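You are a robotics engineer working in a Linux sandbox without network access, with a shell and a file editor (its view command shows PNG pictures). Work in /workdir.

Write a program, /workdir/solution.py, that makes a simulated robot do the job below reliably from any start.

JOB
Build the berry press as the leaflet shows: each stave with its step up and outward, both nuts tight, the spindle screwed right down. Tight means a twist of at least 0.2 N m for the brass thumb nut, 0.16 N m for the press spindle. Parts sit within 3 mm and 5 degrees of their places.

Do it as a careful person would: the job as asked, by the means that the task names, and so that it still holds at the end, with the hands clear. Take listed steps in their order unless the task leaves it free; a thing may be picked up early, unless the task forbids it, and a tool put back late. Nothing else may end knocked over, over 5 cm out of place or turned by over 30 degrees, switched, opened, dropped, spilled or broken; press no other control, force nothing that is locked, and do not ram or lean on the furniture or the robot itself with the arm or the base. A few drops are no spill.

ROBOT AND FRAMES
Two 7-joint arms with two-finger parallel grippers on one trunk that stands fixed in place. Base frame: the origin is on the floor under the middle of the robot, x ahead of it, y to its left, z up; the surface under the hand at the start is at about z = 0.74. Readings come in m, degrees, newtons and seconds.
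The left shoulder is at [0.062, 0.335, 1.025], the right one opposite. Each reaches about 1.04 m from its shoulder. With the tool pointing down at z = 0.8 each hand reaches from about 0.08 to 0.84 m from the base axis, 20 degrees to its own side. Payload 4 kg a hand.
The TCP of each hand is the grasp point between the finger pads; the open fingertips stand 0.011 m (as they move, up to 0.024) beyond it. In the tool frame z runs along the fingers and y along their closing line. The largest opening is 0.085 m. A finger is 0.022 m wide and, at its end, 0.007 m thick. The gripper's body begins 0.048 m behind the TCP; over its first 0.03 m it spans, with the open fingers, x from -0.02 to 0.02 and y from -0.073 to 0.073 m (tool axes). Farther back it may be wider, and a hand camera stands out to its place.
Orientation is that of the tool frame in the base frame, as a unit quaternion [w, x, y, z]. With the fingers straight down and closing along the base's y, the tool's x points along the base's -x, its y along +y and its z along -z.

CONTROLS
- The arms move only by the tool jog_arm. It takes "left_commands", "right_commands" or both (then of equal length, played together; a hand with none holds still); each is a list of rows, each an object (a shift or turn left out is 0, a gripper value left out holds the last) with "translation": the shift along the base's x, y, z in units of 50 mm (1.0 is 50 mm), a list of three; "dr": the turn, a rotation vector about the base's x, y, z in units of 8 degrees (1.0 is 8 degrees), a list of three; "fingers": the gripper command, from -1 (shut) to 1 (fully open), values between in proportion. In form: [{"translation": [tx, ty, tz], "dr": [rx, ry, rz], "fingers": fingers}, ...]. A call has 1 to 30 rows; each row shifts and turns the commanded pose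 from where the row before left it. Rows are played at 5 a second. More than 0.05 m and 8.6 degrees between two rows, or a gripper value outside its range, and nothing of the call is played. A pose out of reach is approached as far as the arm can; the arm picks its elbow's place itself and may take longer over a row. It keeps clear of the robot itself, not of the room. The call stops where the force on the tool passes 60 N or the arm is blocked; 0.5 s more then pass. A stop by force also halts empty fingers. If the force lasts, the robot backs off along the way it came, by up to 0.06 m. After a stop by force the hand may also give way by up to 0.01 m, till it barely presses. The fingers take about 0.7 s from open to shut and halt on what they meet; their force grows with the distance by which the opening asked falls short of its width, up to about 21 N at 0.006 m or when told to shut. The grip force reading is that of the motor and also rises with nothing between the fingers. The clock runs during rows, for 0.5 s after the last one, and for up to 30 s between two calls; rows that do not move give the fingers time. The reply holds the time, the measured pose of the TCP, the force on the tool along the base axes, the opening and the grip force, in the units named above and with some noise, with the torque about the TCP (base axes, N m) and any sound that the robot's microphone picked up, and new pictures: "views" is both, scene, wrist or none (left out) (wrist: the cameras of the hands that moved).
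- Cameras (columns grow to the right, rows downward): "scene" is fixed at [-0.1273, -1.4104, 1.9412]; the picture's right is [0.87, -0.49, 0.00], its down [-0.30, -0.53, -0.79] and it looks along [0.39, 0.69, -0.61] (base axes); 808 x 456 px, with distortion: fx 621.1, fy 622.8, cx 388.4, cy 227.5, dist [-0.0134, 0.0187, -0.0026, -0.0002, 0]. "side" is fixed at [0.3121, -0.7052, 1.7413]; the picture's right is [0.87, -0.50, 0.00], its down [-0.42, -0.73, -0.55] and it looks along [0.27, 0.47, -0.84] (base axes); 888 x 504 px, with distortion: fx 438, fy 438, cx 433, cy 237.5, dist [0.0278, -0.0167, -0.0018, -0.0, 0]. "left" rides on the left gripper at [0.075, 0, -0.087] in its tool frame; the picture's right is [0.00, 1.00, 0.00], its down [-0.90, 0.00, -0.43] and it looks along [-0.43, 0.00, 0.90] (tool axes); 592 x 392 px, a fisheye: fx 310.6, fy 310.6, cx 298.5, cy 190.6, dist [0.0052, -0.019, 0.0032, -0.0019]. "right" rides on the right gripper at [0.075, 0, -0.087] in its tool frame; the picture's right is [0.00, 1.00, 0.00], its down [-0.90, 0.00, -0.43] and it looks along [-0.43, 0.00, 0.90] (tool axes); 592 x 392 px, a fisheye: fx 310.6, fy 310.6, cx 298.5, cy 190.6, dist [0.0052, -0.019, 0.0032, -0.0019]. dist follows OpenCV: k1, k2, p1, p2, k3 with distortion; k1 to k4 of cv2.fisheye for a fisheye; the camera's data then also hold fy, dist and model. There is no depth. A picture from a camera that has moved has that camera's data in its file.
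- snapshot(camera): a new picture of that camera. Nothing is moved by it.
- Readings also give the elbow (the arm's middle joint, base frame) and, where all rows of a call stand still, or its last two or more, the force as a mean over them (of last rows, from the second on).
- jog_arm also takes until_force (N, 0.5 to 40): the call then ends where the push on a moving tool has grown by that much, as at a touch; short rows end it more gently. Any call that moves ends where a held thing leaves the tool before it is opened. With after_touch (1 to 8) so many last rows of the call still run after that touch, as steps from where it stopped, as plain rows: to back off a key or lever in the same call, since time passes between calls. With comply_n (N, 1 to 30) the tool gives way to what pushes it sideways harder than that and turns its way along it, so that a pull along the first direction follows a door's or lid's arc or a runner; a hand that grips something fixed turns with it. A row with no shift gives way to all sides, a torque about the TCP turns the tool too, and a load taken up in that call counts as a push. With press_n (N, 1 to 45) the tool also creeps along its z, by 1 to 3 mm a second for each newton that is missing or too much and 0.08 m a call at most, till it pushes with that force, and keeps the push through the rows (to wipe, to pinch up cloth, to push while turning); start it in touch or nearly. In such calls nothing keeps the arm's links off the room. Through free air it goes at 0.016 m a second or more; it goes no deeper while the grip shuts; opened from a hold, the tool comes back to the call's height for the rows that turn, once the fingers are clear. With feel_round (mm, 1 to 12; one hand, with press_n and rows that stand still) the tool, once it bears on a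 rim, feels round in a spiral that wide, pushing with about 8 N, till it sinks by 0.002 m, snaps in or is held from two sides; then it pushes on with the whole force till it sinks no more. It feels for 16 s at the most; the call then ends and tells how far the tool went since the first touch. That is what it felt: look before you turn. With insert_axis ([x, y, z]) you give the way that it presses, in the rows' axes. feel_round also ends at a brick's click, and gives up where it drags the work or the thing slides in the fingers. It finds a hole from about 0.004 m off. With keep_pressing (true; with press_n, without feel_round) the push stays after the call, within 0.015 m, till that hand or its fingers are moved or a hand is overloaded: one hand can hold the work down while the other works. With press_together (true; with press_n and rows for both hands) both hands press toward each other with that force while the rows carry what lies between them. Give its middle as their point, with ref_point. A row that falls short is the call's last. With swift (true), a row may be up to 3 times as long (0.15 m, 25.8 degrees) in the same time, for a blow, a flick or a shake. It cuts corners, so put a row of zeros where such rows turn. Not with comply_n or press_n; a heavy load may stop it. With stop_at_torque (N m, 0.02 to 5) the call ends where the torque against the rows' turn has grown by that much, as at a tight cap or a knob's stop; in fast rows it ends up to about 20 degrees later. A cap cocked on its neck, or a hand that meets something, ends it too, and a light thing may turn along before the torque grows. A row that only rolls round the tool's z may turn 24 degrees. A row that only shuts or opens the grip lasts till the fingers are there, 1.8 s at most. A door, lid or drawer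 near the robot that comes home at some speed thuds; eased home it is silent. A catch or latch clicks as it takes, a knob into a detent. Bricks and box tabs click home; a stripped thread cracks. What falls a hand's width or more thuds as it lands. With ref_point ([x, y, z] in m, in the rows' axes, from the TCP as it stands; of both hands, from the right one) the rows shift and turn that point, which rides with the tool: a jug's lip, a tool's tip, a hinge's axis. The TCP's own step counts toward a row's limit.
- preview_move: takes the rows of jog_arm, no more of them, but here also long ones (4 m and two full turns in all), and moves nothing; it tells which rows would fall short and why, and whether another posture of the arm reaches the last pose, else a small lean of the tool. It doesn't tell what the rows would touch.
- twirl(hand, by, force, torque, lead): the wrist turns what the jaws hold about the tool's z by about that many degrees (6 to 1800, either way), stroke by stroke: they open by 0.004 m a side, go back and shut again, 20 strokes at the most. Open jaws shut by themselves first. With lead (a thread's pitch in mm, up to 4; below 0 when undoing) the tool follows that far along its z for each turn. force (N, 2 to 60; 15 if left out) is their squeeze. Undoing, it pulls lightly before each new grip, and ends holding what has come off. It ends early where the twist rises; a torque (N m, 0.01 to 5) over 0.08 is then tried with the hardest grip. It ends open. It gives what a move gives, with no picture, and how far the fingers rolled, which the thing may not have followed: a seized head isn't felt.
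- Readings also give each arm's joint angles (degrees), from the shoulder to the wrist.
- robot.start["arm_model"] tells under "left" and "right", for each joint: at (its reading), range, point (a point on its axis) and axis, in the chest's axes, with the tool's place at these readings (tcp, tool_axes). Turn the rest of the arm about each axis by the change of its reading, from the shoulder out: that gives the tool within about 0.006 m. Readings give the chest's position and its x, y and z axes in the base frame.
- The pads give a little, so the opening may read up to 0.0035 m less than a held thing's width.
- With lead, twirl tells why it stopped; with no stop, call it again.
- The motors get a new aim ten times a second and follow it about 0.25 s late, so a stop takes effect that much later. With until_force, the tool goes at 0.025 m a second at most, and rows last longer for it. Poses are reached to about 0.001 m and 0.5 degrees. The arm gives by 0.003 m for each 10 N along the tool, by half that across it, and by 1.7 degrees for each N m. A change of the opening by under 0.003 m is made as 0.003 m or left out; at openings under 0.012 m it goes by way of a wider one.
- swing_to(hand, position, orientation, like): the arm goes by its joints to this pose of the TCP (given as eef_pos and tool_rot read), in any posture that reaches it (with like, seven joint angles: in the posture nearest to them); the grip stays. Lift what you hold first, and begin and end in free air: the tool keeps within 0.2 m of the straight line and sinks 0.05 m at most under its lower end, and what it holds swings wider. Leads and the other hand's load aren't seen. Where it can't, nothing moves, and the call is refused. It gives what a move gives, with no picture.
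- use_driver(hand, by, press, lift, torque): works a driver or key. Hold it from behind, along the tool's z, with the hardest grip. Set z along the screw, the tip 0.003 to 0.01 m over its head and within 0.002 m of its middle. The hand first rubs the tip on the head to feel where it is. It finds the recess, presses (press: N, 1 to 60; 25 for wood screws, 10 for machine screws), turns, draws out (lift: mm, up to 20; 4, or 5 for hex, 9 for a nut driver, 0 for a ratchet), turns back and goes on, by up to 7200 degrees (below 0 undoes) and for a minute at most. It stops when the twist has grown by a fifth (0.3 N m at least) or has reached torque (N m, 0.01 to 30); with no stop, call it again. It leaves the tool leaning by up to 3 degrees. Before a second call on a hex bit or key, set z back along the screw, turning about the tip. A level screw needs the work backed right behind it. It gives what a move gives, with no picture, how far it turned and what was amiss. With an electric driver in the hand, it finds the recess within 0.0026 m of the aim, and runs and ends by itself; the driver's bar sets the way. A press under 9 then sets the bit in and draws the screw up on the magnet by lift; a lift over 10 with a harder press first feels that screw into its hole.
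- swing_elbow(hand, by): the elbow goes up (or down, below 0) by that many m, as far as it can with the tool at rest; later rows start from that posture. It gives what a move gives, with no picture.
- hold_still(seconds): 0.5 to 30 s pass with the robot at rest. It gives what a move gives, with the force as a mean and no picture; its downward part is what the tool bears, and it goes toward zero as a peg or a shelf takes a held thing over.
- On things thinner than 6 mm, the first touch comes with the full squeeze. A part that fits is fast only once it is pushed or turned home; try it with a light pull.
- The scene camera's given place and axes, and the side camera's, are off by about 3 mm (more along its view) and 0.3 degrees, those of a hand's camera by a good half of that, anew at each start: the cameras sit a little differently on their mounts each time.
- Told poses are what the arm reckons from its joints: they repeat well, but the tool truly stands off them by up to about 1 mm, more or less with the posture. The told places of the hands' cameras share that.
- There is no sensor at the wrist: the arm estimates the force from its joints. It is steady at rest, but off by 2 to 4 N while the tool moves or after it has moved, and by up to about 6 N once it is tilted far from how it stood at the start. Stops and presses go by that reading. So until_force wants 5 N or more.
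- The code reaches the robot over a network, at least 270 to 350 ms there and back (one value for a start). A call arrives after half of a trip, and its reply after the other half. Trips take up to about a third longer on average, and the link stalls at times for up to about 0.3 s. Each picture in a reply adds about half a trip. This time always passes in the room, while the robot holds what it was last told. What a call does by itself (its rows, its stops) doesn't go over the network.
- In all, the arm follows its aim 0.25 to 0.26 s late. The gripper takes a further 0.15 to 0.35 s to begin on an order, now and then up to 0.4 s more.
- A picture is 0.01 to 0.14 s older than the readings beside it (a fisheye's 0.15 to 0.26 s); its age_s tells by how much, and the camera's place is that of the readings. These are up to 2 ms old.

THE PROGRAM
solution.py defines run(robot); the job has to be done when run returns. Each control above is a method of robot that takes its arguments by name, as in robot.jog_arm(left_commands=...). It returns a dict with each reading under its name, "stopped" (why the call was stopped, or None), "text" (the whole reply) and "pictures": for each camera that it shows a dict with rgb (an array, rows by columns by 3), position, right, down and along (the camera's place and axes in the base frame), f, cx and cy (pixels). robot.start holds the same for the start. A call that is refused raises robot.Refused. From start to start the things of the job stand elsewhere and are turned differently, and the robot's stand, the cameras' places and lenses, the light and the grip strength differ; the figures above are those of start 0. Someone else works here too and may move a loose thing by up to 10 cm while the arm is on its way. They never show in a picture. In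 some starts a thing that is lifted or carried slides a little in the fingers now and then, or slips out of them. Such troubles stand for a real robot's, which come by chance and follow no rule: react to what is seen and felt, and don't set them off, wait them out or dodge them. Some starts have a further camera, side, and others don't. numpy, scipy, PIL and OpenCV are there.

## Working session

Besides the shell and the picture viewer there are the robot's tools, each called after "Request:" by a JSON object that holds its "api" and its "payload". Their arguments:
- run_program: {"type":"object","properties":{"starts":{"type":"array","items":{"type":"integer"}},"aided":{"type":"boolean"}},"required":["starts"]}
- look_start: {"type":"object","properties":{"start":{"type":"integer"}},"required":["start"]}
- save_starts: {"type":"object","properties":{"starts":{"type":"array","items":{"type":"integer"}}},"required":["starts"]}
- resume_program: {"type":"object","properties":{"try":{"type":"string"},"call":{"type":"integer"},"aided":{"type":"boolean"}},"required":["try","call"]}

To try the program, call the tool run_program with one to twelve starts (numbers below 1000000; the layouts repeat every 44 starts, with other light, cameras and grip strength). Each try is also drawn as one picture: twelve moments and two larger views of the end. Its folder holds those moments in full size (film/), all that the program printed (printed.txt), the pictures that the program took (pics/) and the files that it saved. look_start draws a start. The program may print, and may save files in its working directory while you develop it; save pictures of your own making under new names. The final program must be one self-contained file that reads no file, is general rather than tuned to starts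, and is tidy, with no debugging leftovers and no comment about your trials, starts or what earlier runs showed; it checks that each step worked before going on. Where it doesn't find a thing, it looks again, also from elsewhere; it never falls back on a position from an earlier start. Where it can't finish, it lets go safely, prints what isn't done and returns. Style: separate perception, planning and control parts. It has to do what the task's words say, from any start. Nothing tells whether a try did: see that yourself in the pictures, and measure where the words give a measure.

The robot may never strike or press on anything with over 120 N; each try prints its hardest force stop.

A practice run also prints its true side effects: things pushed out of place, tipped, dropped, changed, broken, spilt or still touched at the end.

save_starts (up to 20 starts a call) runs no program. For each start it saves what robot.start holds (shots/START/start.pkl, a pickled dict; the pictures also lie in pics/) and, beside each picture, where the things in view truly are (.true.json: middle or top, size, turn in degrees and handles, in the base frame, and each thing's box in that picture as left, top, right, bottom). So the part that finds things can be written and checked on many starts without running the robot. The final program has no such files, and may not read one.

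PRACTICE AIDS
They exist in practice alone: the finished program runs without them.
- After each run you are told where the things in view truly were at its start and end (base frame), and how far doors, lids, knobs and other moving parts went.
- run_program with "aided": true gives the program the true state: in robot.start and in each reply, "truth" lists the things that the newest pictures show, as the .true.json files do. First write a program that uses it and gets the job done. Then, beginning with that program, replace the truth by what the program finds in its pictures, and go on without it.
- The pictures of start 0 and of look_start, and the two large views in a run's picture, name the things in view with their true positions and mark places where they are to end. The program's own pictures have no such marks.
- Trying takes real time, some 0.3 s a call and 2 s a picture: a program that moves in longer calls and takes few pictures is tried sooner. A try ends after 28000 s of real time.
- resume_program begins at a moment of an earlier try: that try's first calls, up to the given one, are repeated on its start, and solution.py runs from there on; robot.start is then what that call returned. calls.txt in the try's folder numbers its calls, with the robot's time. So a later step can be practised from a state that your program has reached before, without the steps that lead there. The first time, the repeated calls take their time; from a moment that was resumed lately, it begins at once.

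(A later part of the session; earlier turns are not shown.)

```bash
cd /workdir; cat src/e_planning.py
```

```text
# =====================================================================================
# Planning
# =====================================================================================

SHOULDER = {"left": np.array([0.06, 0.33, 1.025]), "right": np.array([0.06, -0.33, 1.025])}
UPPER_ARM, FOREARM, WRIST_TO_TCP = 0.4208, 0.3143, 0.3095
POINTING_DOWN = np.diag([1.0, -1.0, -1.0, 1.0])


def tool_pose(position, yaw, lean=(0, 0, 0)):
    """The tool pointing down with its camera toward `yaw`, then leant by a level rotation vector."""
    return frame(position) @ turned(lean) @ frame(yaw=yaw) @ POINTING_DOWN


def leaning(toward, angle):
    """The lean that makes the fingers point toward this bearing."""
    return angle * heading(toward - 90)


def lean_and_yaw(pose):
    axis = np.cross(-UP, pose[:3, 2])
    lean = unit(axis) * math.degrees(math.atan2(np.linalg.norm(axis), -pose[2, 2]))
    return lean, yaw_of(turned(-lean) @ pose)


def wrist_of(pose):
    return pose[:3, 3] - WRIST_TO_TCP * pose[:3, 2]


def azimuth(side, position):
    return bearing(position - SHOULDER[side])


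def unwound_yaw(side, pose):
    """The tool's yaw, counted so that turning between two such values never meets the wrist's end."""
    middle = azimuth(side, wrist_of(pose))
    return middle + wrap(lean_and_yaw(pose)[1] - middle)


def line_between(side, start, end, pace):
    """Poses along a straight move, each within one row's limits of the one before."""
    lean_a, lean_b = lean_and_yaw(start)[0], lean_and_yaw(end)[0]
    yaw_a, yaw_b = unwound_yaw(side, start), unwound_yaw(side, end)
    if abs(wrap(yaw_b - yaw_a)) < 15:
        yaw_b = yaw_a + wrap(yaw_b - yaw_a)
    turn = abs(yaw_b - yaw_a) + np.linalg.norm(lean_b - lean_a)
    way = end[:3, 3] - start[:3, 3]
    count = max(1, math.ceil(np.linalg.norm(way) / pace - 1e-6), math.ceil(turn / 8.0))
    return [tool_pose(start[:3, 3] + t * way, yaw_a + t * (yaw_b - yaw_a), lean_a + t * (lean_b - lean_a))
            for t in np.arange(1, count + 1) / count]


def easy_joints(side, pose):
    """Joint angles for this pose with the elbow straight up, near enough to choose a posture by."""
    span = wrist_of(pose) - SHOULDER[side]
    length = min(np.linalg.norm(span), UPPER_ARM + FOREARM - 1e-6)
    rise = math.degrees(math.atan2(span[2], math.hypot(span[0], span[1])))
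    at_shoulder = math.acos(np.clip((UPPER_ARM ** 2 + length ** 2 - FOREARM ** 2) / (2 * UPPER_ARM * length), -1, 1))
    at_elbow = math.acos(np.clip((UPPER_ARM ** 2 + FOREARM ** 2 - length ** 2) / (2 * UPPER_ARM * FOREARM), -1, 1))
    shoulder, elbow = 90 - rise - math.degrees(at_shoulder), 180 - math.degrees(at_elbow)
    rest = inverse(frame(yaw=bearing(span)) @ turned((0, shoulder + elbow, 0))) @ pose @ frame(yaw=180)
    bend = math.degrees(math.acos(np.clip(rest[2, 2], -1, 1)))
    roll = bearing(rest[:3, 2])
    if abs(roll) > 110:
        roll, bend = wrap(roll + 180), -bend
    twist = yaw_of(inverse(frame(yaw=roll) @ turned((0, bend, 0))) @ rest)
    sign = 1 if side == "left" else -1
    return [-sign * bearing(span), shoulder, 0.0, elbow, sign * roll, bend, sign * twist]


def strain(side, pose):
    """0 for an easy pose, growing toward the arm's limits; 1 or more where it is out of reach."""
    joints = easy_joints(side, pose)
    length = np.linalg.norm(wrist_of(pose) - SHOULDER[side])
    return max(0.0, (length - 0.66) / 0.062, (joints[3] - 130) / 14, (abs(joints[5]) - 98) / 15,
               (20 - joints[5]) / 15, (abs(joints[6]) - 120) / 45, (abs(joints[0]) - 70) / 50)


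def effort(side, pose):
    """How little the arm likes this pose; infinite out of reach or with the tool nearly level."""
    load = strain(side, pose) if pose[2, 2] < -0.3 else 1
    if load >= 1:
        return math.inf
    turn = wrap(lean_and_yaw(pose)[1] - azimuth(side, wrist_of(pose)))
    return load ** 2 + 0.3 * (turn / 180) ** 2 + 0.3 * ((180 - tilt_of(pose)) / 45) ** 2


def clearance(body, pose, points):
    """The least distance of a body, given in the frame of the tool at `pose`, from the points and the table."""
    local = apply(inverse(pose), points)
    local = local[(np.abs(local[:, :2]).max(axis=1) < 0.16) & (local[:, 2] < 0.16)]
    room = body.at(pose @ body.pose).surface(0.03)[:, 2].min() - TABLE_Z
    return min(room, body.distance(local).min()) if len(local) else room


def within_reach(side, pose):
    inward = -0.01 * heading(azimuth(side, wrist_of(pose)))
    for _ in range(30):
        if np.linalg.norm(wrist_of(pose) - SHOULDER[side]) < 0.718:
            break
        pose = shifted(pose, inward)
    return pose


CRUISE = POST_HEIGHT + 0.015


def route(side, start, end, body, points, margin=0.02):
    """Corners of a way from start to end that keeps the body off the points: up, across and down.
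    A long way passes over all loose things, since they may have been moved."""
    def passable(a, b, room):
        return all(strain(side, pose) < 1.1 and clearance(body, pose, points) >= room
                   for pose in line_between(side, a, b, 0.015))

    def corner(pose, height):
        return within_reach(side, raised(pose, max(0.0, height - pose[2, 3])))

    def overhang(pose):
        return pose[2, 3] - body.at(pose @ body.pose).surface(0.03)[:, 2].min()

    lowest = min(start[2, 3], end[2, 3])
    cruising = max(lowest, (TABLE_Z + CRUISE + max(overhang(start), overhang(end))) * (gap(start, end) > 0.15))
    if cruising == lowest and clearance(body, start, points) >= margin and passable(start, end, margin):
        return [end]
    near_start, near_end = (min(0.004, clearance(body, pose, points) - 0.001) for pose in (start, end))
    for room, first in ((margin, cruising), (0.4 * margin, lowest)):
        for height in np.arange(first, 1.16, 0.02):
            a, b = corner(start, height), corner(end, height)
            if (clearance(body, a, points) >= room and clearance(body, b, points) >= room and passable(a, b, room)
                    and passable(start, a, near_start) and passable(b, end, near_end)):
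                return [a, b, end]
    raise Trouble("there is no free way for the hand")


LOOKOUTS = ((0.36, 0.5, 30), (0.68, 0.44, 25), (0.68, 0.12, 25), (0.52, 0.28, 25), (0.36, 0.15, 30))


def lookouts(side, attempt):
    """Poses from which a hand sees its half of the table; they differ from attempt to attempt."""
    sign = 1 if side == "left" else -1
    back, aside, yaw = ((0, 0, 0), (0.04, 0.08, 25), (0.02, -0.07, -25))[attempt % 3]
    return [tool_pose((x - back * (x > 0.4), sign * (y + aside), 1.07), sign * yaw, leaning(0, lean)) for x, y, lean in LOOKOUTS]


def viewpoint(point, yaw, lean, distance):
    """The tool pose whose camera has the point in sight at this distance, clear of the fingers."""
    return tool_pose(point, yaw, lean) @ frame((0.225 * distance - 0.075, 0, 0.087 - 0.974 * distance))


def choose_viewpoint(side, point, turn, distance, body, points):
    """A viewpoint with the camera turned by `turn` from the far side of the point."""
    toward = azimuth(side, point)
    poses = [(viewpoint(point, toward + turn, leaning(toward, lean), distance + more), more)
             for lean in (0, 12, 24, 36) for more in (0, 0.03, 0.06, 0.1)]
    for cost, pose in sorted(((effort(side, pose) + 4 * more, pose) for pose, more in poses), key=lambda pair: pair[0]):
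        if math.isfinite(cost) and clearance(body, pose, points) > 0.021:
            return pose
    raise Trouble(f"the {side} hand has no room to look")


def choose_side_view(side, point, across, body, points, things):
    """A viewpoint with a low, free sight of the point, as square as may be to the bearing `across`; or None."""
    options = []
    for aside, lean, turn, distance in itertools.product(range(-75, 76, 25), (35, 45, 55), (0, -60, 60, -90, 90), (0.2, 0.25)):
        toward = azimuth(side, point) + aside
        pose = viewpoint(point, toward + turn, leaning(toward, lean), distance)
        sight = unit(point - place_of(pose @ CAMERA))
        options.append((effort(side, pose) + 2 * sight[2] ** 2 + (sight @ heading(across)) ** 2 + 2 * distance, pose))
    for cost, pose in sorted(options, key=lambda option: option[0]):
        eye = place_of(pose @ CAMERA)
        if (math.isfinite(cost) and clearance(body, pose, points) > 0.04
                and all(thing.entries(eye, (point - eye)[None]).min() > 0.97 for thing in things)):
            return pose
    return None


class Grip:
    """A tool pose in a part's frame. The tool's axis runs through `centre`, leant about the closing
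    line, and the fingertips end `beyond` it, or up to `give` less where something is in their way.
    The fingers come `play` wider than the part is there."""

    def __init__(self, centre, beyond, yaw, lean, width, play, give=0.001):
        self.pose = backed(tool_pose(centre, yaw, leaning(yaw, lean)), fingertip(width) - beyond)
        self.width, self.opening, self.loose, self.give = width, width + play, width + min(play, 0.009), give

    def drawn_back(self, by):
        grip = copy.copy(self)
        grip.pose, grip.give = backed(self.pose, by), self.give - by
        return grip

    def off_table(self, pose):
        """This grip of a part at `pose`, drawn back till the fingertips clear the table."""
        tool, side = pose @ self.pose, self.opening / 2 + 0.0075
        tips = apply(tool, [(x, y, fingertip(self.width)) for x in (-0.011, 0.011) for y in (-side, side)])
        return self.drawn_back(max(0.0, TABLE_Z + TIP_HEIGHT - tips[:, 2].min()) / max(-tool[2, 2], 0.01))


TIP_HEIGHT = 0.0025
ALL_ROUND = range(0, 360, 30)
LEANS = range(-180, 180, 15)
HOOP_MIDDLE = HOOP_RADIUS - HOOP_WALL / 2


def pan_grips():
    """Grips across the pan's plate. A finger is wider than a slot, so it leans and only its corner dips in."""
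    depth, grips = 0.0075, []
    for yaw, lean in itertools.product(range(18, 360, 36), (30, -30, 40, -40)):
        angle = math.radians(lean)
        ahead = math.copysign(0.011, lean) * math.cos(angle) - depth / math.tan(2 * angle)
        tips = ahead * heading(yaw) + (PAN_PLATE - depth + 0.011 * abs(math.sin(angle))) * UP
        grips.append(Grip(tips, 0, yaw, lean, 0.075, 0.006))
    return grips


def fitting_grips(kind):
    """Grips with which a part can be put into its place."""
    if kind == "pan":
        return pan_grips()
    if kind == "stave":
        return [Grip((TAB_MIDDLE, 0, STAVE_STEP + 0.003), 0, yaw, 0, 0.007, 0.012) for yaw in (-90, 90)]
    if kind == "hoop":
        return [Grip(HOOP_MIDDLE * heading(a) + 0.009 * UP, 0, a + turn, 0, HOOP_WALL, 0.012)
                for a in ALL_ROUND for turn in (-90, 90)]
    if kind == "stamp":
        return [Grip((0, 0, STAMP_HEIGHT - 0.008), 0.01, yaw, 0, 0.028, 0.014) for yaw in ALL_ROUND]
    if kind == "post":
        return [Grip((0, 0, POST_HEIGHT - 0.025), 0.01, yaw, lean, 0.03, 0.016) for yaw in ALL_ROUND for lean in (0, 20)]
    if kind == "beam":
        return [Grip(TIP_HEIGHT * UP, 0, yaw, 0, 0.034, 0.016, 0.004) for yaw in (0, 180)]
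    if kind == "nut":
        return [Grip(TIP_HEIGHT * UP, 0, yaw, 0, 0.026, 0.014, 0.002) for yaw in ALL_ROUND]
    return [Grip((0, 0, 0.036), 0.006, yaw, sign * lean, 0.012, 0.012, 0.0125)
            for yaw, sign in ((0, 1), (180, -1)) for lean in (45, 52, 60, 70)]


def holds(kind):
    """Where the fingers can hold a part: each a centre, how far beyond it they reach, their yaw and the width."""
    if kind == "stave":
        return [((0, 0, z), 0.006, yaw, width) for z in (0.065, 0.045, 0.02)
                for yaw, width in ((0, 0.02), (180, 0.02), (90, 0.012), (-90, 0.012))]
    if kind == "hoop":
        return [(HOOP_MIDDLE * heading(a) + 0.011 * UP, 0.0085, a + turn, HOOP_WALL) for a in ALL_ROUND for turn in (-90, 90)]
    if kind == "stamp":
        return [((0, 0, z), 0.01, yaw, 0.028) for z in (0.065, 0.04) for yaw in ALL_ROUND]
    if kind == "post":
        return [((0, 0, z), 0.01, yaw, 0.03) for z in (0.09, 0.062, 0.03) for yaw in ALL_ROUND]
    if kind == "beam":
        return [((x, 0, 0.011), 0.0085, yaw, 0.034) for x in (0, -0.025, 0.025) for yaw in (0, 180)]
    if kind == "nut":
        return [(aside * heading(yaw) + 0.01 * UP, 0.0075, yaw, 0.026) for aside in (0, -0.006, 0.006) for yaw in ALL_ROUND]
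    return [((0, 0, z), 0.006, yaw, 0.012) for z in (0.046, 0.035, 0.022) for yaw in (0, 180)]


@functools.lru_cache(maxsize=None)
def moving_grips(kind):
    """Grips with which a part can be set down elsewhere. Leaning ones reach farther, and they can turn it over."""
    if kind == "pan":
        return pan_grips()
    surface = Thing(kind, np.eye(4)).surface(0.005)
    grips = [Grip(centre, beyond, yaw, lean, width, play, 0.0125) for centre, beyond, yaw, width in holds(kind)
             for lean in LEANS for play in (0.014, 0.007)]
    return [grip for grip in grips if gripper(grip.pose, grip.opening).distance(surface).min() > 0.002]


def has_room(pose, opening, points, room=0.003):
    """Whether the hand can stand at this pose and come to it along its axis."""
    hand = gripper(np.eye(4), opening)
    return all(clearance(hand, backed(pose, by), points) >= (room if by else 0.5 * room) for by in (0, 0.02, 0.05))


def choose_goal(side, grip, goals, rise, points, extras=0.0, turn=0.0):
    """The index of the easiest goal for a part in this grip, and its cost. The part comes down
    by `rise` and is then turned by `turn` about its axis."""
    costs = np.array([max(effort(side, pose @ grip.pose) for pose in (raised(goal, rise), goal, goal @ frame(yaw=turn)))
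                      for goal in goals])
    costs += extras
    for index in np.argsort(costs):
        pose = goals[index] @ grip.pose
        if math.isfinite(costs[index]) and all(has_room(raised(pose, by), grip.loose, points) for by in (0, 0.04, 0.09)):
            return index, costs[index]
    return None, math.inf


def choose_grip(thing, grips, points, follow_up, sides=tuple(SHOULDER)):
    """The hand and grip that take the thing most easily. `follow_up(side, grip)` is the cost of what comes after."""
    options = []
    for side, full in itertools.product(sides, grips):
        grip = full.off_table(thing.pose)
        if grip.give >= 0:
            pose = thing.pose @ grip.pose
            options.append((max(effort(side, pose), effort(side, raised(pose, 0.03))) + 20 * (full.give - grip.give)
                            + 20 * max(0.0, 0.012 - grip.opening + grip.width), side, grip))
    best, weighed = (math.inf, None, None), 0
    for cost, side, deepest in sorted(options, key=lambda option: option[0]):
        if cost >= best[0] or weighed >= 24:
            break
        for back in np.arange(0, deepest.give + 1e-6, 0.003):
            grip = deepest.drawn_back(back)
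            pose = thing.pose @ grip.pose
            if has_room(pose, grip.opening, points):
                cramped = max(0.0, 0.012 - gripper(pose, grip.opening).distance(points).min()) / 0.03
                total = cost + 20 * back + cramped + follow_up(side, grip)
                weighed += math.isfinite(total)
                if total < best[0]:
                    best = (total, side, grip)
                break
    return best[1:]


def handy_rests(kind):
    """How a part is best set down: the usual way or else on its side, halfway there from any other way."""
    on_side = [pose for rest in REST_POSES[kind][1:] if rest[0, 2] > 0.9 for pose in turns_of(rest, kind)]
    return [REST_POSES[kind][:1], *([on_side] if on_side else [])]


def free_spots(side, thing, rests, points, table, count=4):
    """Handy poses on the bare table for a thing in one of these rests, and what each costs.
    The spindle lies across the arm's way, other parts that lie have their foot away from the shoulder."""
    places = CELLS[::7, ::7].reshape(-1, 2)
    reach = np.linalg.norm(places - SHOULDER[side][:2], axis=1)
    places, reach = (values[(reach > 0.3) & (reach < 0.62)] for values in (places, reach))
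    tree, yaws, costs = cKDTree(points[:, :2]), np.array(ALL_ROUND), []
    for yaw in yaws:
        footprint = places[:, None] + np.unique(thing.at(frame(yaw=yaw) @ rests[0]).surface(0.02)[:, :2].round(3), axis=0)
        room = tree.query(footprint, distance_upper_bound=0.08)[0].min(axis=1)
        cost = (10 * np.maximum(0, 0.07 - room) + 3 * np.maximum(0, reach - 0.52)
                + 0.7 * np.linalg.norm(places - thing.pose[:2, 3], axis=1))
        away = np.degrees(np.arctan2(*(places - SHOULDER[side][:2]).T[::-1]))
        askew = np.abs(np.abs(wrap(yaw - away)) - (90 if thing.kind == "spindle" else 180)) * (tilt_of(rests[0]) > 45)
        costs.append(np.where((room > 0.02) & (inset(table, footprint).min(axis=1) > 0.025) & (askew < 35), cost, np.inf))
    costs, spots, extras = np.array(costs), [], []
    for _ in range(count):
        index = costs.min(axis=0).argmin()
        for (yaw, cost), rest in itertools.product(zip(yaws, costs[:, index]), rests):
            if math.isfinite(cost):
                spots.append(frame((*places[index], TABLE_Z), yaw) @ rest)
                extras.append(cost)
        costs[:, np.linalg.norm(places - places[index], axis=1) < 0.07] = np.inf
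    return spots, np.array(extras)


def plan_move(thing, points, kept_clear, table):
    """Hand, grip and goal for setting a part down in a handier place, upright if that can be done."""
    for rests in handy_rests(thing.kind):
        spots = {side: free_spots(side, thing, rests, np.vstack([points, kept_clear]), table) for side in SHOULDER}

        def placing(side, grip):
            return choose_goal(side, grip, spots[side][0], 0.04, points, spots[side][1])

        side, grip = choose_grip(thing, moving_grips(thing.kind), points, lambda s, g: placing(s, g)[1])
        if side is not None:
            return side, grip, spots[side][0][placing(side, grip)[0]]
    raise Trouble(f"no hand can move the {thing.kind}")


def plan_put_away(side, load, grip, points, table):
    """A goal on the table for a part that is in the hand."""
    thing = load.at(frame(SHOULDER[side] + (0.42, 0, 0)))
    for rests in handy_rests(load.kind):
        spots, costs = free_spots(side, thing, rests, points, table)
        index = choose_goal(side, grip, spots, 0.04, points, costs)[0]
        if index is not None:
            return spots[index]
    raise Trouble(f"there is no room to put the {load.kind} down")


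CARRY_HEIGHT = 0.045


def in_the_way(scene, site):
    """The things that the base would meet on its way to a site, or that would stand too close to it there."""
    base = scene["base"]
    board = Thing("base", base.pose, [Box((-0.08, 0.08), (-0.125, 0.125), (-0.1, 0.3))])
    names = []
    for name, thing in scene.things.items():
        if name == "base" or name in scene.fitted or gap(thing.pose, site) > 0.6:
            continue
        points = thing.surface(0.02)
        tall = points[:, 2].max() > TABLE_Z + CARRY_HEIGHT - 0.012
        start = board.distance(points).min()
        passing = min(board.at(blend(base.pose, site, share)).distance(points).min() for share in (0.1, 0.2, 0.35, 0.5, 0.7, 0.85))
        if board.at(site).distance(points).min() < (0.035 if tall else 0.025) or (tall and passing < min(0.015, start - 0.002)):
            names.append(name)
    return names


def choose_site(scene):
    """Where the base is to stand so that both hands can work on it, and what has to make way for that."""
    base, options = scene["base"], []
    corners = [(x, y, 0) for x in (-0.08, 0.08) for y in (-0.125, 0.125)]
    sites = [frame((x, y, TABLE_Z), yaw_of(base.pose) + turn) for x in np.arange(0.42, 0.58, 0.01)
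             for y in np.arange(-0.1, 0.101, 0.02) for turn in (0, -15, 15, -30, 30, -50, 50, -70, 70)]
    for site in [base.pose, *sites]:
        stretch = max(gap(site @ rod, frame(shoulder)) for rod in RODS for shoulder in SHOULDER.values())
        if stretch < 0.665 and inset(scene.table, apply(site, corners)).min() > 0.008:
            turn = abs(wrap(yaw_of(site) - yaw_of(base.pose)))
            options.append(((max(0.0, stretch - 0.595) / 0.035) ** 2 + 2 * gap(site, base.pose) + (turn / 60) ** 2
                            + 0.3 * (site is not base.pose), site))
    best = (math.inf, None, None)
    for cost, site in sorted(options, key=lambda option: option[0]):
        if cost >= best[0]:
            break
        names = [] if site is base.pose else in_the_way(scene, site)
        total = cost + sum({"pan": 1.0, "block": math.inf, "rack": math.inf, "leaflet": math.inf}.get(name, 0.3) for name in names)
        if total < best[0]:
            best = (total, site, names)
    if best[1] is None:
        raise Trouble("there is no place for the base within reach")
    return best[1:]


def plan_carry(base, site, points):
    """For each hand, a grip on one of the base's rods that serves all the way to the site."""
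    stations = [base.pose, raised(base.pose, CARRY_HEIGHT), raised(blend(base.pose, site, 0.5), CARRY_HEIGHT),
                raised(site, CARRY_HEIGHT)]

    def choices(side, rod):
        grips = [Grip(apply(rod, (0, 0, ROD_TOP - 0.02)), 0.025, yaw, lean, 0.008, 0.024)
                 for yaw in ALL_ROUND for lean in (0, 15, -15, 30, -30)]
        costs = [max(effort(side, pose @ grip.pose) for pose in stations) for grip in grips]
        return [(costs[k], grips[k]) for k in np.argsort(costs)[:16] if math.isfinite(costs[k])
                and all(has_room(pose @ grips[k].pose, grips[k].opening, points, 0.012) for pose in (base.pose, site))]

    pairs = [(a[0] + b[0], a[1], b[1]) for rods in (RODS, RODS[::-1])
             for a, b in itertools.product(choices("left", rods[0]), choices("right", rods[1]))]
    for _, left, right in sorted(pairs, key=lambda pair: pair[0]):
        if all(gripper(backed(left.pose, by), left.opening).distance(
                gripper(backed(right.pose, by), right.opening).surface(0.015)).min() > 0.05 for by in (0, 0.06)):
            return {"left": left, "right": right}
    raise Trouble("the hands cannot carry the base")
```

```bash
cd /workdir; cat src/g_skills.py
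```

```text
PARK = {"left": tool_pose((0.24, 0.5, 1.08), 45), "right": tool_pose((0.24, -0.5, 1.08), -45)}
HOVER = 0.05
SEARCH = np.vstack([[(0, 0, 0)] * 2, ring(1, 0, 4), ring(1.5, 0, 4, 45), ring(2.2, 0, 8)])


class Worker:
    """The two hands' skills: getting about, looking, taking, seating and letting go."""

    def __init__(self, robot):
        self.link = Link(robot)
        self.hands = {side: Hand(self.link, side) for side in SHOULDER}
        self.scene = Scene()
        self.surveys = 0

    # ---- Getting about

    def partner(self, hand):
        return self.hands["left" if hand.side == "right" else "right"]

    def surroundings(self, hand):
        other = self.partner(hand)
        return np.vstack([self.scene.obstacles(), other.body.at(other.pose).surface(0.012)])

    def travel(self, hand, target):
        hand.move(*route(hand.side, hand.aim, target, hand.body, self.surroundings(hand)))

    def park(self, hand):
        if gap(hand.aim, PARK[hand.side]) > 0.02:
            self.travel(hand, PARK[hand.side])
        if np.abs(wrap(np.subtract(hand.reading("joint angles"), easy_joints(hand.side, hand.aim)))).max() > 50:
            hand.swing(PARK[hand.side])

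    def use(self, side):
        """This hand, with the other one out of its way."""
        hand = self.hands[side]
        self.park(self.partner(hand))
        return hand

    def swing_clear(self, hand):
        """Parks a hand without a planned way: straight up, then by its joints."""
        hand.aim = hand.pose
        hand.go(within_reach(hand.side, raised(hand.aim, max(0.0, PARK[hand.side][2, 3] - hand.aim[2, 3]))), pace=STEADY)
        hand.swing(PARK[hand.side])

    def withdraw(self, hand):
        """Lifts a hand out of wherever it was stopped, and puts away what it still holds."""
        points = self.scene.obstacles()
        hand.aim = hand.pose
        rise = next((z for z in steps(0, 0.24, 0.02) if clearance(hand.body, raised(hand.aim, z), points) > 0.025), 0.1)
        stuck = hand.touch(rise * UP, 14, SLOW)
        hand.aim = hand.pose
        if hand.empty:
            hand.load = None
        if hand.load and stuck:
            self.let_go(hand, draw=HOVER)
        elif hand.load:
            self.put_away(hand)
        try:
            self.park(hand)
        except Trouble:
            self.swing_clear(hand)

    def clear_hands(self):
        """Leaves both hands empty and parked."""
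        for hand in sorted(self.hands.values(), key=lambda hand: hand.load is not None):
            self.withdraw(hand)

    # ---- Looking

    def survey(self):
        """Looks over the whole table with both hands, each time from other places."""
        views = []
        for side in SHOULDER:
            hand = self.use(side)
            hand.set_opening(MAX_OPENING)
            for pose in lookouts(side, self.surveys):
                if clearance(hand.body, pose, self.scene.obstacles()) > 0.021:
                    self.travel(hand, pose)
                    views.append(hand.look())
        self.surveys += 1
        self.scene.update(Survey(views))
        for name in LOOSE:
            if self.surveys > 1 and name not in self.scene.things and kind_of(name) in COLOURS:
                self.track_down(name, views)

    def track_down(self, name, views):
        """Searches for a part that has fallen, with close views of where it seems to be or else of the press."""
        looked = []
        while True:
            found = Hunt(views, kind_of(name), self.scene.others(name), self.scene.table).find() if views else self.scene[name]
            self.scene.things.pop(name, None)
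            if found is not None:
                self.scene.things[name] = found
            point = apply(self.scene["base"].pose, (0, 0, 0.05)) if found is None else middle_of(found)
            if len(looked) == 3 or any(np.linalg.norm(point - other) < 0.05 for other in looked):
                return
            looked.append(point)
            views = views + self.look_about(point)

    def look_about(self, point):
        """Close views of a point from both sides and from beyond."""
        hand = self.use(min(SHOULDER, key=lambda side: gap(frame(SHOULDER[side]), frame(point))))
        toward = frame(point, azimuth(hand.side, point))
        return [view for offset in ((0, 0.11, 0), (0.08, 0, 0), (0, -0.11, 0))
                for view in self.look_round(hand, apply(toward, offset), 0.22, (0,))]

    def look_round(self, hand, point, distance=0.25, turns=(-45, 45)):
        """Views of a point with the empty hand turned these ways."""
        hand.set_opening(MAX_OPENING)
        views = []
        for turn in turns:
            self.travel(hand, choose_viewpoint(hand.side, point, turn, distance, hand.body, self.surroundings(hand)))
            views.append(hand.look())
        return views

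    def calibrate(self, hand):
        """Finds how the hand's camera sits on its mount, from the holes of the empty pan."""
        pan = self.scene["pan"]
        views = self.look_round(hand, apply(pan.pose, (0, 0, PAN_PLATE)), turns=(-85, 0, 85))
        hand.mount, pan.pose = calibrate_mount(views, pan, self.scene.others("pan"))

    def measure(self, name, views):
        """Corrects a thing's pose in the scene from close views."""
        held = [hand.carried for hand in self.hands.values() if hand.load]
        fit = locate(self.scene[name], views, self.scene.others(name) + held)
        if not fit.good(0.4):
            raise Trouble(f"the {name} is not seen where it was")
        self.scene.put(name, fit.pose)

    def measure_load(self, hand, views):
        """Corrects how the load sits in the fingers; the first view is the hand's own."""
        if hand.empty:
            raise Trouble(f"the {hand.load_name} has slipped out of the fingers")
        tool = views[0].tool
        fit = locate_held(hand.load.at(tool @ hand.load.pose), views, self.scene.others())
        if fit.count >= 12 and fit.support < 0.25:
            raise Trouble(f"the {hand.load_name} is not seen in the fingers")
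        if fit.good(0.4):
            hand.load.pose = inverse(tool) @ fit.pose

    # ---- Taking and letting go

    def reach_for(self, hand, name, grip, look=True):
        """Brings the open fingers round a thing, as a rule after a close look at it."""
        thing = self.scene[name]
        hand.set_opening(grip.opening)
        self.travel(hand, within_reach(hand.side, backed(thing.pose @ grip.pose, HOVER)))
        if look:
            self.measure(name, [hand.look()])
        pose = thing.pose @ grip.pose
        near = backed(pose, 0.022)
        hand.move(near)
        hand.settle(near)
        if hand.touch(0.022 * pose[:3, 2], 10, SLOW) and (place_of(pose) - place_of(hand.pose)) @ pose[:3, 2] > 0.003:
            hand.move(backed(hand.aim, HOVER), pace=STEADY)
            raise Trouble(f"the fingers met something on the way to the {name}")

    def close_on(self, hand, name, grip):
        hand.set_opening(0)
        if not hand.spans(grip.width):
            hand.set_opening(grip.opening)
            hand.move(backed(hand.aim, HOVER), pace=STEADY)
            raise Trouble(f"the fingers did not get hold of the {name}")
        thing, self.scene.handled = self.scene.things.pop(name), name
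        miss = inverse(hand.pose) @ thing.pose @ grip.pose
        held = frame((miss[0, 3], 0, miss[2, 3])) @ inverse(grip.pose)
        hand.load, hand.load_name, hand.grip = thing.at(held), name, grip

    def take(self, hand, name, grip):
        """Grips a thing, lifts it and sees how it sits in the fingers."""
        in_rack = name in self.scene.riders("rack")
        self.reach_for(hand, name, grip)
        self.close_on(hand, name, grip)
        hand.move(raised(hand.aim, 0.03), pace=0.01)
        if not in_rack:
            self.measure_load(hand, [hand.look()])

    def let_go(self, hand, pose=None, draw=0.035):
        """Opens and draws back. The scene gets the load at `pose`, else where the hand had it."""
        thing = hand.carried if pose is None else hand.load.at(pose)
        self.scene.things[hand.load_name], hand.load = thing, None
        hand.set_opening(hand.grip.loose)
        hand.move(backed(hand.aim, draw), pace=0.01)

    def set_down(self, hand, spot):
        """Puts the load on the table at this pose."""
        self.travel(hand, raised(hand.pose_for(spot), 0.035))
        self.measure_load(hand, [hand.look()])
        hand.move(raised(hand.pose_for(spot), 0.015), pace=STEADY)
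        hand.touch(-0.025 * UP, pace=SLOW)
        self.let_go(hand, spot, HOVER)

    def set_aside(self, name, kept_clear=np.zeros((0, 3))):
        """Moves a part to a handy, free place on the table, and stands it up if it lies."""
        side, grip, spot = plan_move(self.scene[name], self.scene.obstacles(name), kept_clear, self.scene.table)
        hand, tilt = self.use(side), tilt_of(self.scene[name].pose)
        self.take(hand, name, grip)
        self.set_down(hand, spot)
        if abs(tilt_of(spot) - tilt) > 30:
            self.track_down(name, [])

    def put_away(self, hand):
        """Sets the load down on a free place by feel, however it may sit in the fingers by now."""
        spot = plan_put_away(hand.side, hand.load, hand.grip, self.scene.obstacles(), self.scene.table)
        self.travel(hand, within_reach(hand.side, raised(hand.pose_for(spot), 0.12)))
        with contextlib.suppress(Trouble):
            self.measure_load(hand, [hand.look()])
        hand.go(raised(hand.pose_for(spot), 0.06), pace=SLOW, until_force=8)
        hand.touch(-0.07 * UP, pace=SLOW)
        self.let_go(hand, spot, HOVER)

    def seat(self, hand, line_up, entry, enough, step=0.001):
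        """Lowers the load into a close fit, trying round about where it catches.

        `line_up()` looks and gives the load's goal. It can first catch at the height `entry`
        over that goal, and is taken to be in once it is less than `enough` over it.
        """
        for attempt, offset in enumerate(SEARCH):
            if attempt in (0, 1, 6, 10):
                goal = line_up()
            hover = raised(hand.pose_for(shifted(goal, offset * step)), entry + 0.003)
            hand.move(raised(hover, 0.003), hover, pace=0.01)
            hand.settle(hover, place_of(hand.load.pose))
            hand.touch(-(entry + 0.003 - enough + 0.004) * UP)
            if hand.carried.pose[2, 3] - goal[2, 3] < enough:
                return goal
            hand.move(raised(hand.aim, hover[2, 3] + 0.003 - hand.aim[2, 3]), pace=SLOW)
        raise Trouble(f"the {hand.load_name} does not go into its place")

    def bottom_out(self, hand, goal, slack=0.003):
        """Lowers the seated load till it rests, which has to be within `slack` of its goal."""
        for force, pace in ((8, SLOW), (9, CREEP), (13, CREEP)):
            hand.touch(-(hand.carried.pose[2, 3] - goal[2, 3] + 0.006) * UP, force, pace)
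            if hand.carried.pose[2, 3] - goal[2, 3] < 0.003:
                return
        if hand.carried.pose[2, 3] - goal[2, 3] > slack:
            raise Trouble(f"the {hand.load_name} does not go all the way down")

    def rub_on(self, hand, point):
        """Presses lightly on a point with the shut fingers and moves them in small circles."""
        hand.set_opening(0)
        above = backed(tool_pose(point, azimuth(hand.side, point)), fingertip(0) + 0.025)
        self.travel(hand, above)
        if hand.touch(-0.03 * UP, 10, SLOW):
            hand.follow([shifted(hand.aim, offset) for offset in (*ring(0.002, 0, 8), *ring(0.003, 0, 8), (0, 0, 0))], press_n=7)
        hand.move(above, pace=STEADY)

    # ---- Both hands together

    def carry(self, grips, poses, **options):
        """Both hands take the base through these poses. Gives the reason if they stopped early."""
        for first in range(0, len(poses), MAX_ROWS):
            plans = {side: rows_along(self.hands[side].aim, [pose @ grip for pose in poses[first:first + MAX_ROWS]])
                     for side, grip in grips.items()}
            stopped = self.link.call("jog_arm", **{f"{side}_commands": plans[side][0] for side in plans}, **options)["stopped"]
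            for side, hand in self.hands.items():
                hand.aim = hand.pose if stopped else plans[side][1]
            if stopped:
                return stopped
        return None

    def set_both(self, opening):
        self.link.call("jog_arm", **{f"{side}_commands": [finger_row(opening)] for side in SHOULDER})

    def carry_base(self, site):
        """Lifts the base by its two rods and sets it down at the site."""
        base = self.scene["base"]
        grips = plan_carry(base, site, self.scene.obstacles("base"))
        self.use("left")
        for side, grip in grips.items():
            self.reach_for(self.hands[side], "base", grip, look=side == "left")
        start = base.pose
        holds = {side: inverse(start) @ hand.aim for side, hand in self.hands.items()}
        count = max(2, math.ceil(gap(start, site) / 0.008), math.ceil(abs(wrap(yaw_of(site) - yaw_of(start))) / 3))
        way = ([raised(start, z) for z in steps(0, CARRY_HEIGHT, 0.006)]
               + [raised(blend(start, site, share), CARRY_HEIGHT) for share in np.linspace(0, 1, count + 1)]
               + [raised(site, z) for z in steps(0.012, CARRY_HEIGHT, 0.006)[::-1]])
        self.set_both(0)
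        stopped = "did not get hold of its rods"
        if all(hand.spans(0.008) for hand in self.hands.values()):
            stopped = self.carry(holds, way)
            now = self.hands["left"].aim @ inverse(holds["left"])
            self.carry(holds, [raised(now, -z) for z in steps(0, now[2, 3] - TABLE_Z + 0.003, 0.002)], until_force=10)
        now = self.hands["left"].pose @ inverse(holds["left"])
        self.scene.put("base", frame((*now[:2, 3], TABLE_Z), yaw_of(now)))
        self.set_both(grips["left"].opening)
        for hand in self.hands.values():
            hand.move(backed(hand.aim, 0.06), pace=STEADY)
        if stopped:
            raise Trouble(f"the hands with the base {stopped}")
```

```bash
cd /workdir; cat src/h_job.py
```

```text
# =====================================================================================
# The job
# =====================================================================================

ATTEMPTS = 8
REAR_SLOTS, FRONT_SLOTS = (3, 4, 5, 6, 7), (8, 9, 0, 1, 2)
ON_BASE = frame((0, 0, BASE_TOP))
NUT_SEAT = BASE_TOP + POST_HEIGHT + BEAM_HEIGHT
SPINDLE_SEAT = BASE_TOP + PAN_PLATE + STAMP_HEIGHT
NUT_TORQUE, SPINDLE_TORQUE = 0.33, 0.22


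class Job(Worker):
    """The leaflet's steps. Each can be taken again after a mishap."""

    def steps(self):
        return [("finding the parts", self.find_parts),
                ("placing the base", self.place_base),
                ("the pan", self.fit_pan),
                ("checking the cameras", self.check_cameras),
                *((f"the stave in slot {slot + 1}", functools.partial(self.fit_stave, slot)) for slot in REAR_SLOTS + FRONT_SLOTS),
                ("the hoop", self.fit_hoop),
                ("the stamp", self.fit_stamp),
                *((f"post {k + 1}", functools.partial(self.fit_post, rod)) for k, rod in enumerate(RODS)),
                ("the beam", self.fit_beam),
                *((f"{verb} nut {k + 1}", functools.partial(step, rod)) for k, rod in enumerate(RODS)
                  for verb, step in (("starting", self.start_nut), ("tightening", self.tighten_nut))),
                ("starting the spindle", self.start_spindle),
                ("screwing the spindle down", self.screw_spindle)]

    def persist(self, step):
        """Takes a step; after a mishap it sorts things out and tries again."""
        for attempt in range(ATTEMPTS):
            try:
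                if attempt:
                    self.clear_hands()
                    self.survey()
                return step()
            except Trouble as trouble:
                print(f"Trouble: {trouble}.")
        raise Trouble(f"it failed {ATTEMPTS} times")

    # ---- What the steps share

    def nearest(self, names):
        """Of these parts, the one whose fitting was begun, or else the loose one that is nearest to a shoulder."""
        if self.scene.handled in set(names) - self.scene.fitted:
            return self.scene.handled
        loose = [name for name in names if name in self.scene.things and name not in self.scene.fitted]
        if not loose:
            raise Trouble(f"no loose {kind_of(names[0])} has been found")
        return min(loose, key=lambda name: min(gap(self.scene[name].pose, frame(place)) for place in SHOULDER.values()))

    def obtain(self, name, reference, place, rise, turn=0.0):
        """Gets a part into the hand that can bring it to `place`, which is given in the frame of
        the thing `reference`. Gives that hand, and the place turned so that it suits the grip."""
        places = turns_of(place, kind_of(name))
        for _ in range(5):
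            points = self.scene.obstacles(name)
            goals = [self.scene[reference].pose @ place for place in places]

            def placing(side, grip):
                return choose_goal(side, grip, goals, rise, points, turn=turn)

            side, grip = choose_grip(self.scene[name], fitting_grips(kind_of(name)), points, lambda s, g: placing(s, g)[1])
            if side is not None:
                hand, index = self.use(side), placing(side, grip)[0]
                if kind_of(name) != "stave":
                    self.measure(reference, self.look_round(hand, self.sighting_point(reference, goals[index])))
                self.take(hand, name, grip)
                return hand, places[index]
            self.set_aside(name)
        raise Trouble(f"no hand can bring the {name} to its place")

    def sighting_point(self, reference, goal):
        height = {"base": ROD_TOP - 0.05, "pan": PAN_PLATE, "beam": BEAM_HEIGHT}[reference]
        return np.array([*goal[:2, 3], self.scene[reference].pose[2, 3] + height])

    def line_up(self, hand, reference, place, height):
        """Looks from this height over a place at the load and at what it goes on. Gives the load's goal."""
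        goal = self.scene[reference].pose @ place
        self.travel(hand, raised(hand.pose_for(goal), height))
        view = hand.look()
        self.measure_load(hand, [view])
        fit = locate(self.scene[reference], [view], [*self.scene.others(reference), hand.carried])
        if fit.count >= 30 and (fit.support < 0.25 or gap(fit.pose, self.scene[reference].pose) > 0.01):
            raise Trouble(f"the {reference} is not seen where it was")
        return goal

    def insert(self, name, reference, place, entry, slack=0.003):
        """Fits a part that has to find its way in at the height `entry` over its place. Gives the hand."""
        hand, place = self.obtain(name, reference, place, entry + 0.016)
        goal = self.seat(hand, lambda: self.line_up(hand, reference, place, entry + 0.016), entry, max(entry - 0.008, entry / 2))
        self.bottom_out(hand, goal, slack)
        self.leave(hand, goal)
        return hand

    def leave(self, hand, goal):
        """Lets go of a part in its place and checks that it stays there."""
        name = hand.load_name
        self.let_go(hand, goal, HOVER)
        if presence(self.scene[name], [hand.look()], self.scene.others(name)) < 0.25:
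            raise Trouble(f"the {name} did not stay in its place")
        self.scene.fitted.add(name)

    def drop_in(self, hand, goal, spots):
        """Lets a part slide down the last of the way by itself. Looks from two sides whether it has,
        and rubs on the highest of these spots on it if it has not."""
        name, height = hand.load_name, hand.carried.pose[2, 3] - goal[2, 3]
        self.let_go(hand, goal, HOVER)
        for _ in range(4):
            views = self.look_round(hand, apply(goal, spots).mean(axis=0))
            fit = locate_hanging(self.scene[name], views, self.scene.others(name), height)
            if not fit.good(0.35):
                raise Trouble(f"the {name} did not stay in its place")
            tops = apply(fit.pose, spots)
            over = tops[:, 2] - apply(goal, spots)[:, 2]
            if over.mean() < 0.005:
                self.scene.fitted.add(name)
                return
            self.rub_on(hand, tops[over.argmax()])
        self.scene[name].pose = fit.pose
        raise Trouble(f"the {name} does not go all the way down")

    # ---- The steps

    def find_parts(self):
        if not self.surveys:
            for hand in self.hands.values():
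                self.swing_clear(hand)
            self.survey()
        missing = [name for name in ("base", *LOOSE) if name not in self.scene.things and name != "block"]
        if missing and self.surveys < 3:
            raise Trouble(f"not seen: {', '.join(missing)}")
        near, far = sorted(SHOULDER, key=lambda side: gap(frame(SHOULDER[side]), self.scene["pan"].pose))
        self.calibrate(self.use(near))
        with contextlib.suppress(Trouble):
            self.calibrate(self.use(far))

    def place_base(self):
        """Brings the base to where both hands can reach all of the press."""
        base = self.scene["base"]
        self.measure("base", self.look_round(self.use("left"), apply(base.pose, (0, 0, 0.1)), 0.3))
        site, names = choose_site(self.scene)
        if site is not base.pose:
            kept_clear = np.vstack([base.at(blend(base.pose, site, share)).surface() for share in (0.5, 1)])
            for name in names:
                self.set_aside(name, kept_clear)
            self.carry_base(site)

    def fit_pan(self):
        """The pins leave the pan some play; it is set down again if it is far off their middle."""
        for allowed in (0.0012, 0.0016, 0.003):
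            self.scene.fitted.discard("pan")
            hand = self.insert("pan", "base", ON_BASE, PIN_HEIGHT)
            views = self.look_round(hand, apply(self.scene["pan"].pose, (0, 0, PAN_PLATE)), 0.3)
            self.measure("base", views)
            self.measure("pan", views)
            miss = inverse(self.scene["base"].pose @ ON_BASE) @ self.scene["pan"].pose
            if max(gap(miss, np.eye(4)), SLOT_RADIUS * abs(math.radians(yaw_of(miss)))) < allowed:
                return
        raise Trouble("the pan is off the middle of the base")

    def check_cameras(self):
        for side in SHOULDER:
            self.calibrate(self.use(side))

    def fit_stave(self, slot):
        hand, place = self.obtain(self.nearest(STAVES), "pan", PAN_SLOTS[slot], 0.1)
        pan = self.scene["pan"]

        def line_up():
            goal = pan.pose @ place
            lookout = raised(hand.pose_for(goal), STAVE_LENGTH + 0.012)
            self.travel(hand, shifted(lookout, (place_of(pan.pose) - place_of(goal) + 0.02 * lookout[:3, 0]) * (1, 1, 0)))
            view = hand.look()
            self.measure_load(hand, [view])
            self.measure("pan", [view])
            goal = pan.pose @ place
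            hand.move(raised(hand.pose_for(goal), STAVE_LENGTH + 0.008), raised(hand.pose_for(goal), 0.03), pace=STEADY)
            return goal

        goal = self.seat(hand, line_up, PAN_PLATE - SLOT_FLOOR, 0.012)
        self.bottom_out(hand, goal)
        self.leave(hand, goal)

    def fit_hoop(self):
        """The inner finger stops on the staves' tops; from there the hoop slides down onto their steps."""
        lift = 0.014
        hand, place = self.obtain("hoop", "pan", frame((0, 0, SLOT_FLOOR + STAVE_STEP + lift)), 0.03)
        goal = self.seat(hand, lambda: self.line_up(hand, "pan", place, 0.03), STAVE_LENGTH - STAVE_STEP - lift, 0.002)
        self.drop_in(hand, raised(goal, -lift), ring(HOOP_RADIUS + 0.005, HOOP_HEIGHT, 10))

    def fit_stamp(self):
        self.insert("stamp", "pan", frame((0, 0, PAN_PLATE)), SLOT_FLOOR + STAVE_LENGTH - PAN_PLATE, 0.005)

    def fit_post(self, rod):
        self.insert(self.nearest(POSTS), "base", ON_BASE @ rod, ROD_TOP - BASE_TOP, 0.012)

    def fit_beam(self):
        """The beam tips in the fingers where a rod misses its hole; that end is then tried round about."""
        entry = ROD_TOP - BASE_TOP - POST_HEIGHT
        hand, place = self.obtain("beam", "base", ON_BASE @ frame((0, 0, POST_HEIGHT), 90), entry + 0.016)
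        goal = self.line_up(hand, "base", place, entry + 0.016)
        tries = np.zeros(2, int)
        while tries.max() < len(SEARCH):
            ends = apply(goal, BEAM_HOLES) + 0.0012 * SEARCH[tries]
            hover = raised(hand.pose_for(frame(ends.mean(axis=0), bearing(ends[1] - ends[0]))), entry + 0.003)
            hand.move(raised(hover, 0.003), hover, pace=0.01)
            hand.settle(hover, place_of(hand.load.pose), 0.0006, ROD_Y)
            self.measure_load(hand, [hand.look()])
            before = hand.load.pose
            stopped = hand.touch(-0.009 * UP)
            self.measure_load(hand, [hand.look()])
            risen = apply(hand.carried.pose, BEAM_HOLES)[:, 2] - apply(hand.pose @ before, BEAM_HOLES)[:, 2]
            caught = risen - risen[::-1] > 0.0045
            if not (stopped or caught.any()):
                hand.touch(-0.007 * UP)
                return self.drop_in(hand, goal, 0.7 * BEAM_HOLES + BEAM_HEIGHT * UP)
            tries += caught if caught.any() else 1
            hand.move(raised(hand.aim, 0.016), pace=SLOW)
        raise Trouble("the beam does not go onto the rods")

    def measure_on_thread(self, hand, name):
        """Corrects the height and turn of a nut or the spindle. Gives its height over the table."""
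        thing = self.scene[name]
        fit = locate_on_axis(thing, [hand.look()])
        if not fit.good(0.3):
            raise Trouble(f"the {name} is not seen on its thread")
        thing.pose = frame((*thing.pose[:2, 3], fit.pose[2, 3]), yaw_of(fit.pose))
        return thing.pose[2, 3] - TABLE_Z

    def start_nut(self, rod):
        """Slips a nut over a rod's end, down to where its thread begins."""
        entry = ROD_TOP - THREAD_TOP
        name = self.nearest(NUTS)
        hand, place = self.obtain(name, "base", rod @ frame((0, 0, THREAD_TOP)), entry + 0.03)
        goal = self.seat(hand, lambda: self.line_up(hand, "base", place, entry + 0.025), entry, entry / 2, 0.0007)
        self.bottom_out(hand, goal)
        self.let_go(hand, goal, 0)
        self.measure_on_thread(hand, name)
        self.scene.fitted.add(name)

    def tighten_nut(self, rod):
        axis = self.scene["base"].pose @ rod
        name = min((nut for nut in NUTS if nut in self.scene.fitted), key=lambda nut: gap(self.scene[nut].pose, axis))
        nut = self.scene[name]
        hand = self.use(min(SHOULDER, key=lambda side: gap(self.hands[side].aim, axis) + 0.1 * gap(frame(SHOULDER[side]), axis)))
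        grip = Grip((0, 0, 0.003), 0, azimuth(hand.side, place_of(axis)), 0, 0.026, 0.012)
        hand.set_opening(grip.opening)
        self.travel(hand, raised(frame(place_of(nut.pose)) @ grip.pose, 0.03))
        for _ in range(16):
            height = self.measure_on_thread(hand, name)
            pose = frame(place_of(nut.pose)) @ grip.pose
            hand.move(pose, pace=0.01)
            hand.settle(pose)
            tight = hand.twirl(360 * max(1.0, min(2.5, (height - NUT_SEAT) / NUT_PITCH)), NUT_PITCH, NUT_TORQUE)
            if tight and self.measure_on_thread(hand, name) < NUT_SEAT + 0.004:
                hand.move(raised(hand.aim, HOVER), pace=STEADY)
                return
        raise Trouble(f"the {name} does not get tight")

    def start_spindle(self):
        """Sets the spindle into the bush and turns it till a light pull shows that the thread has caught."""
        turn = -24
        hand, place = self.obtain("spindle", "beam", frame((0, 0, BEAM_HEIGHT)), 0.03, turn)
        goal = self.line_up(hand, "beam", place, 0.03)
        helper = self.partner(hand)
        helper.set_opening(MAX_OPENING)
        side_view = choose_side_view(helper.side, place_of(goal) + 0.02 * UP, yaw_of(goal), helper.body,
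                                     self.surroundings(helper), [gripper(hand.pose_for(goal), hand.opening)])
        if side_view is not None:
            self.travel(helper, side_view)

        def looks():
            return [hand.look(), *([helper.look()] if side_view is not None else [])]

        for offset in SEARCH[:10]:
            hand.move(raised(hand.pose_for(goal), 0.008), pace=0.01)
            self.measure_load(hand, looks())
            hover = raised(hand.pose_for(shifted(goal, 0.0013 * offset)), 0.003)
            hand.move(hover, pace=SLOW)
            hand.settle(hover, place_of(hand.load.pose), 0.0003)
            hand.touch(-0.012 * UP)
            axis = frame(place_of(hand.carried.pose))
            hand.follow([axis @ frame(yaw=turn * share) @ inverse(axis) @ hand.aim for share in (0.25, 0.5, 0.75, 1)])
            low = hand.pose
            hand.go(raised(hand.aim, 0.007), pace=CREEP)
            hand.rest()
            if hand.pose[2, 3] - low[2, 3] > 0.003:
                self.measure_load(hand, looks())
            if hand.carried.pose[2, 3] < goal[2, 3] + 0.001:
                hand.go(raised(hand.aim, -0.007), pace=SLOW, until_force=15)
                self.let_go(hand, frame(place_of(goal) - 0.0015 * UP, yaw_of(hand.carried.pose)), HOVER)
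                self.scene.fitted.add("spindle")
                return
        raise Trouble("the spindle's thread does not catch")

    def screw_spindle(self):
        """Turns the spindle by the ends of its bar, half a turn at a time and gently for the last of the way."""
        spindle = self.scene["spindle"]
        hand = self.use(min(SHOULDER, key=lambda side: gap(frame(SHOULDER[side]), spindle.pose)))
        grip = Grip((0, 0, BAR_Z), 0.009, 0, 0, BAR_LENGTH, 0.015)
        middle = azimuth(hand.side, place_of(spindle.pose))

        def wound_back():
            return frame(place_of(spindle.pose), middle + 20 + wrap(yaw_of(spindle.pose) - middle - 20, 180)) @ grip.pose

        hand.set_opening(grip.opening)
        self.travel(hand, raised(wound_back(), 0.035))
        for _ in range(30):
            way = self.measure_on_thread(hand, "spindle") - SPINDLE_SEAT
            hand.move(wound_back(), pace=0.01)
            hand.settle(wound_back(), tolerance=0.0006)
            hand.set_opening(0)
            if not hand.spans(BAR_LENGTH):
                hand.set_opening(grip.opening)
                raise Trouble("the fingers did not get hold of the spindle's bar")
            start, stroke = hand.pose, wrap(yaw_of(hand.aim) - middle) + 90
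            brisk = np.clip(360 * (way - 0.002) / SPINDLE_PITCH, 0, stroke)
            stopped = (hand.roll(brisk, 20, SPINDLE_PITCH, stop_at_torque=0.45)
                       or hand.roll(stroke - brisk, 2, SPINDLE_PITCH, stop_at_torque=SPINDLE_TORQUE))
            twist = 0.0
            if stopped:
                hand.roll(4, 1)
                twist = hand.twist()
            rolled = (yaw_of(start) - yaw_of(hand.pose) + 20) % 360 - 20
            spindle.pose = spindle.pose @ frame((0, 0, -SPINDLE_PITCH * rolled / 360), -rolled)
            hand.set_opening(grip.opening)
            if stopped and twist - hand.twist() > 0.25 and self.measure_on_thread(hand, "spindle") < SPINDLE_SEAT + 0.002:
                hand.move(raised(hand.aim, 0.04), pace=STEADY)
                return
        raise Trouble("the spindle does not get tight")


def run(robot):
    job = Job(robot)
    steps_left = job.steps()
    try:
        while steps_left:
            job.persist(steps_left[0][1])
            steps_left.pop(0)
        print("The press is built.")
    except Trouble as trouble:
        print(f"Giving up, as {trouble}. Not done: {', '.join(title for title, _ in steps_left)}.")
    for _ in range(3):
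        with contextlib.suppress(Trouble):
            return job.clear_hands()
```

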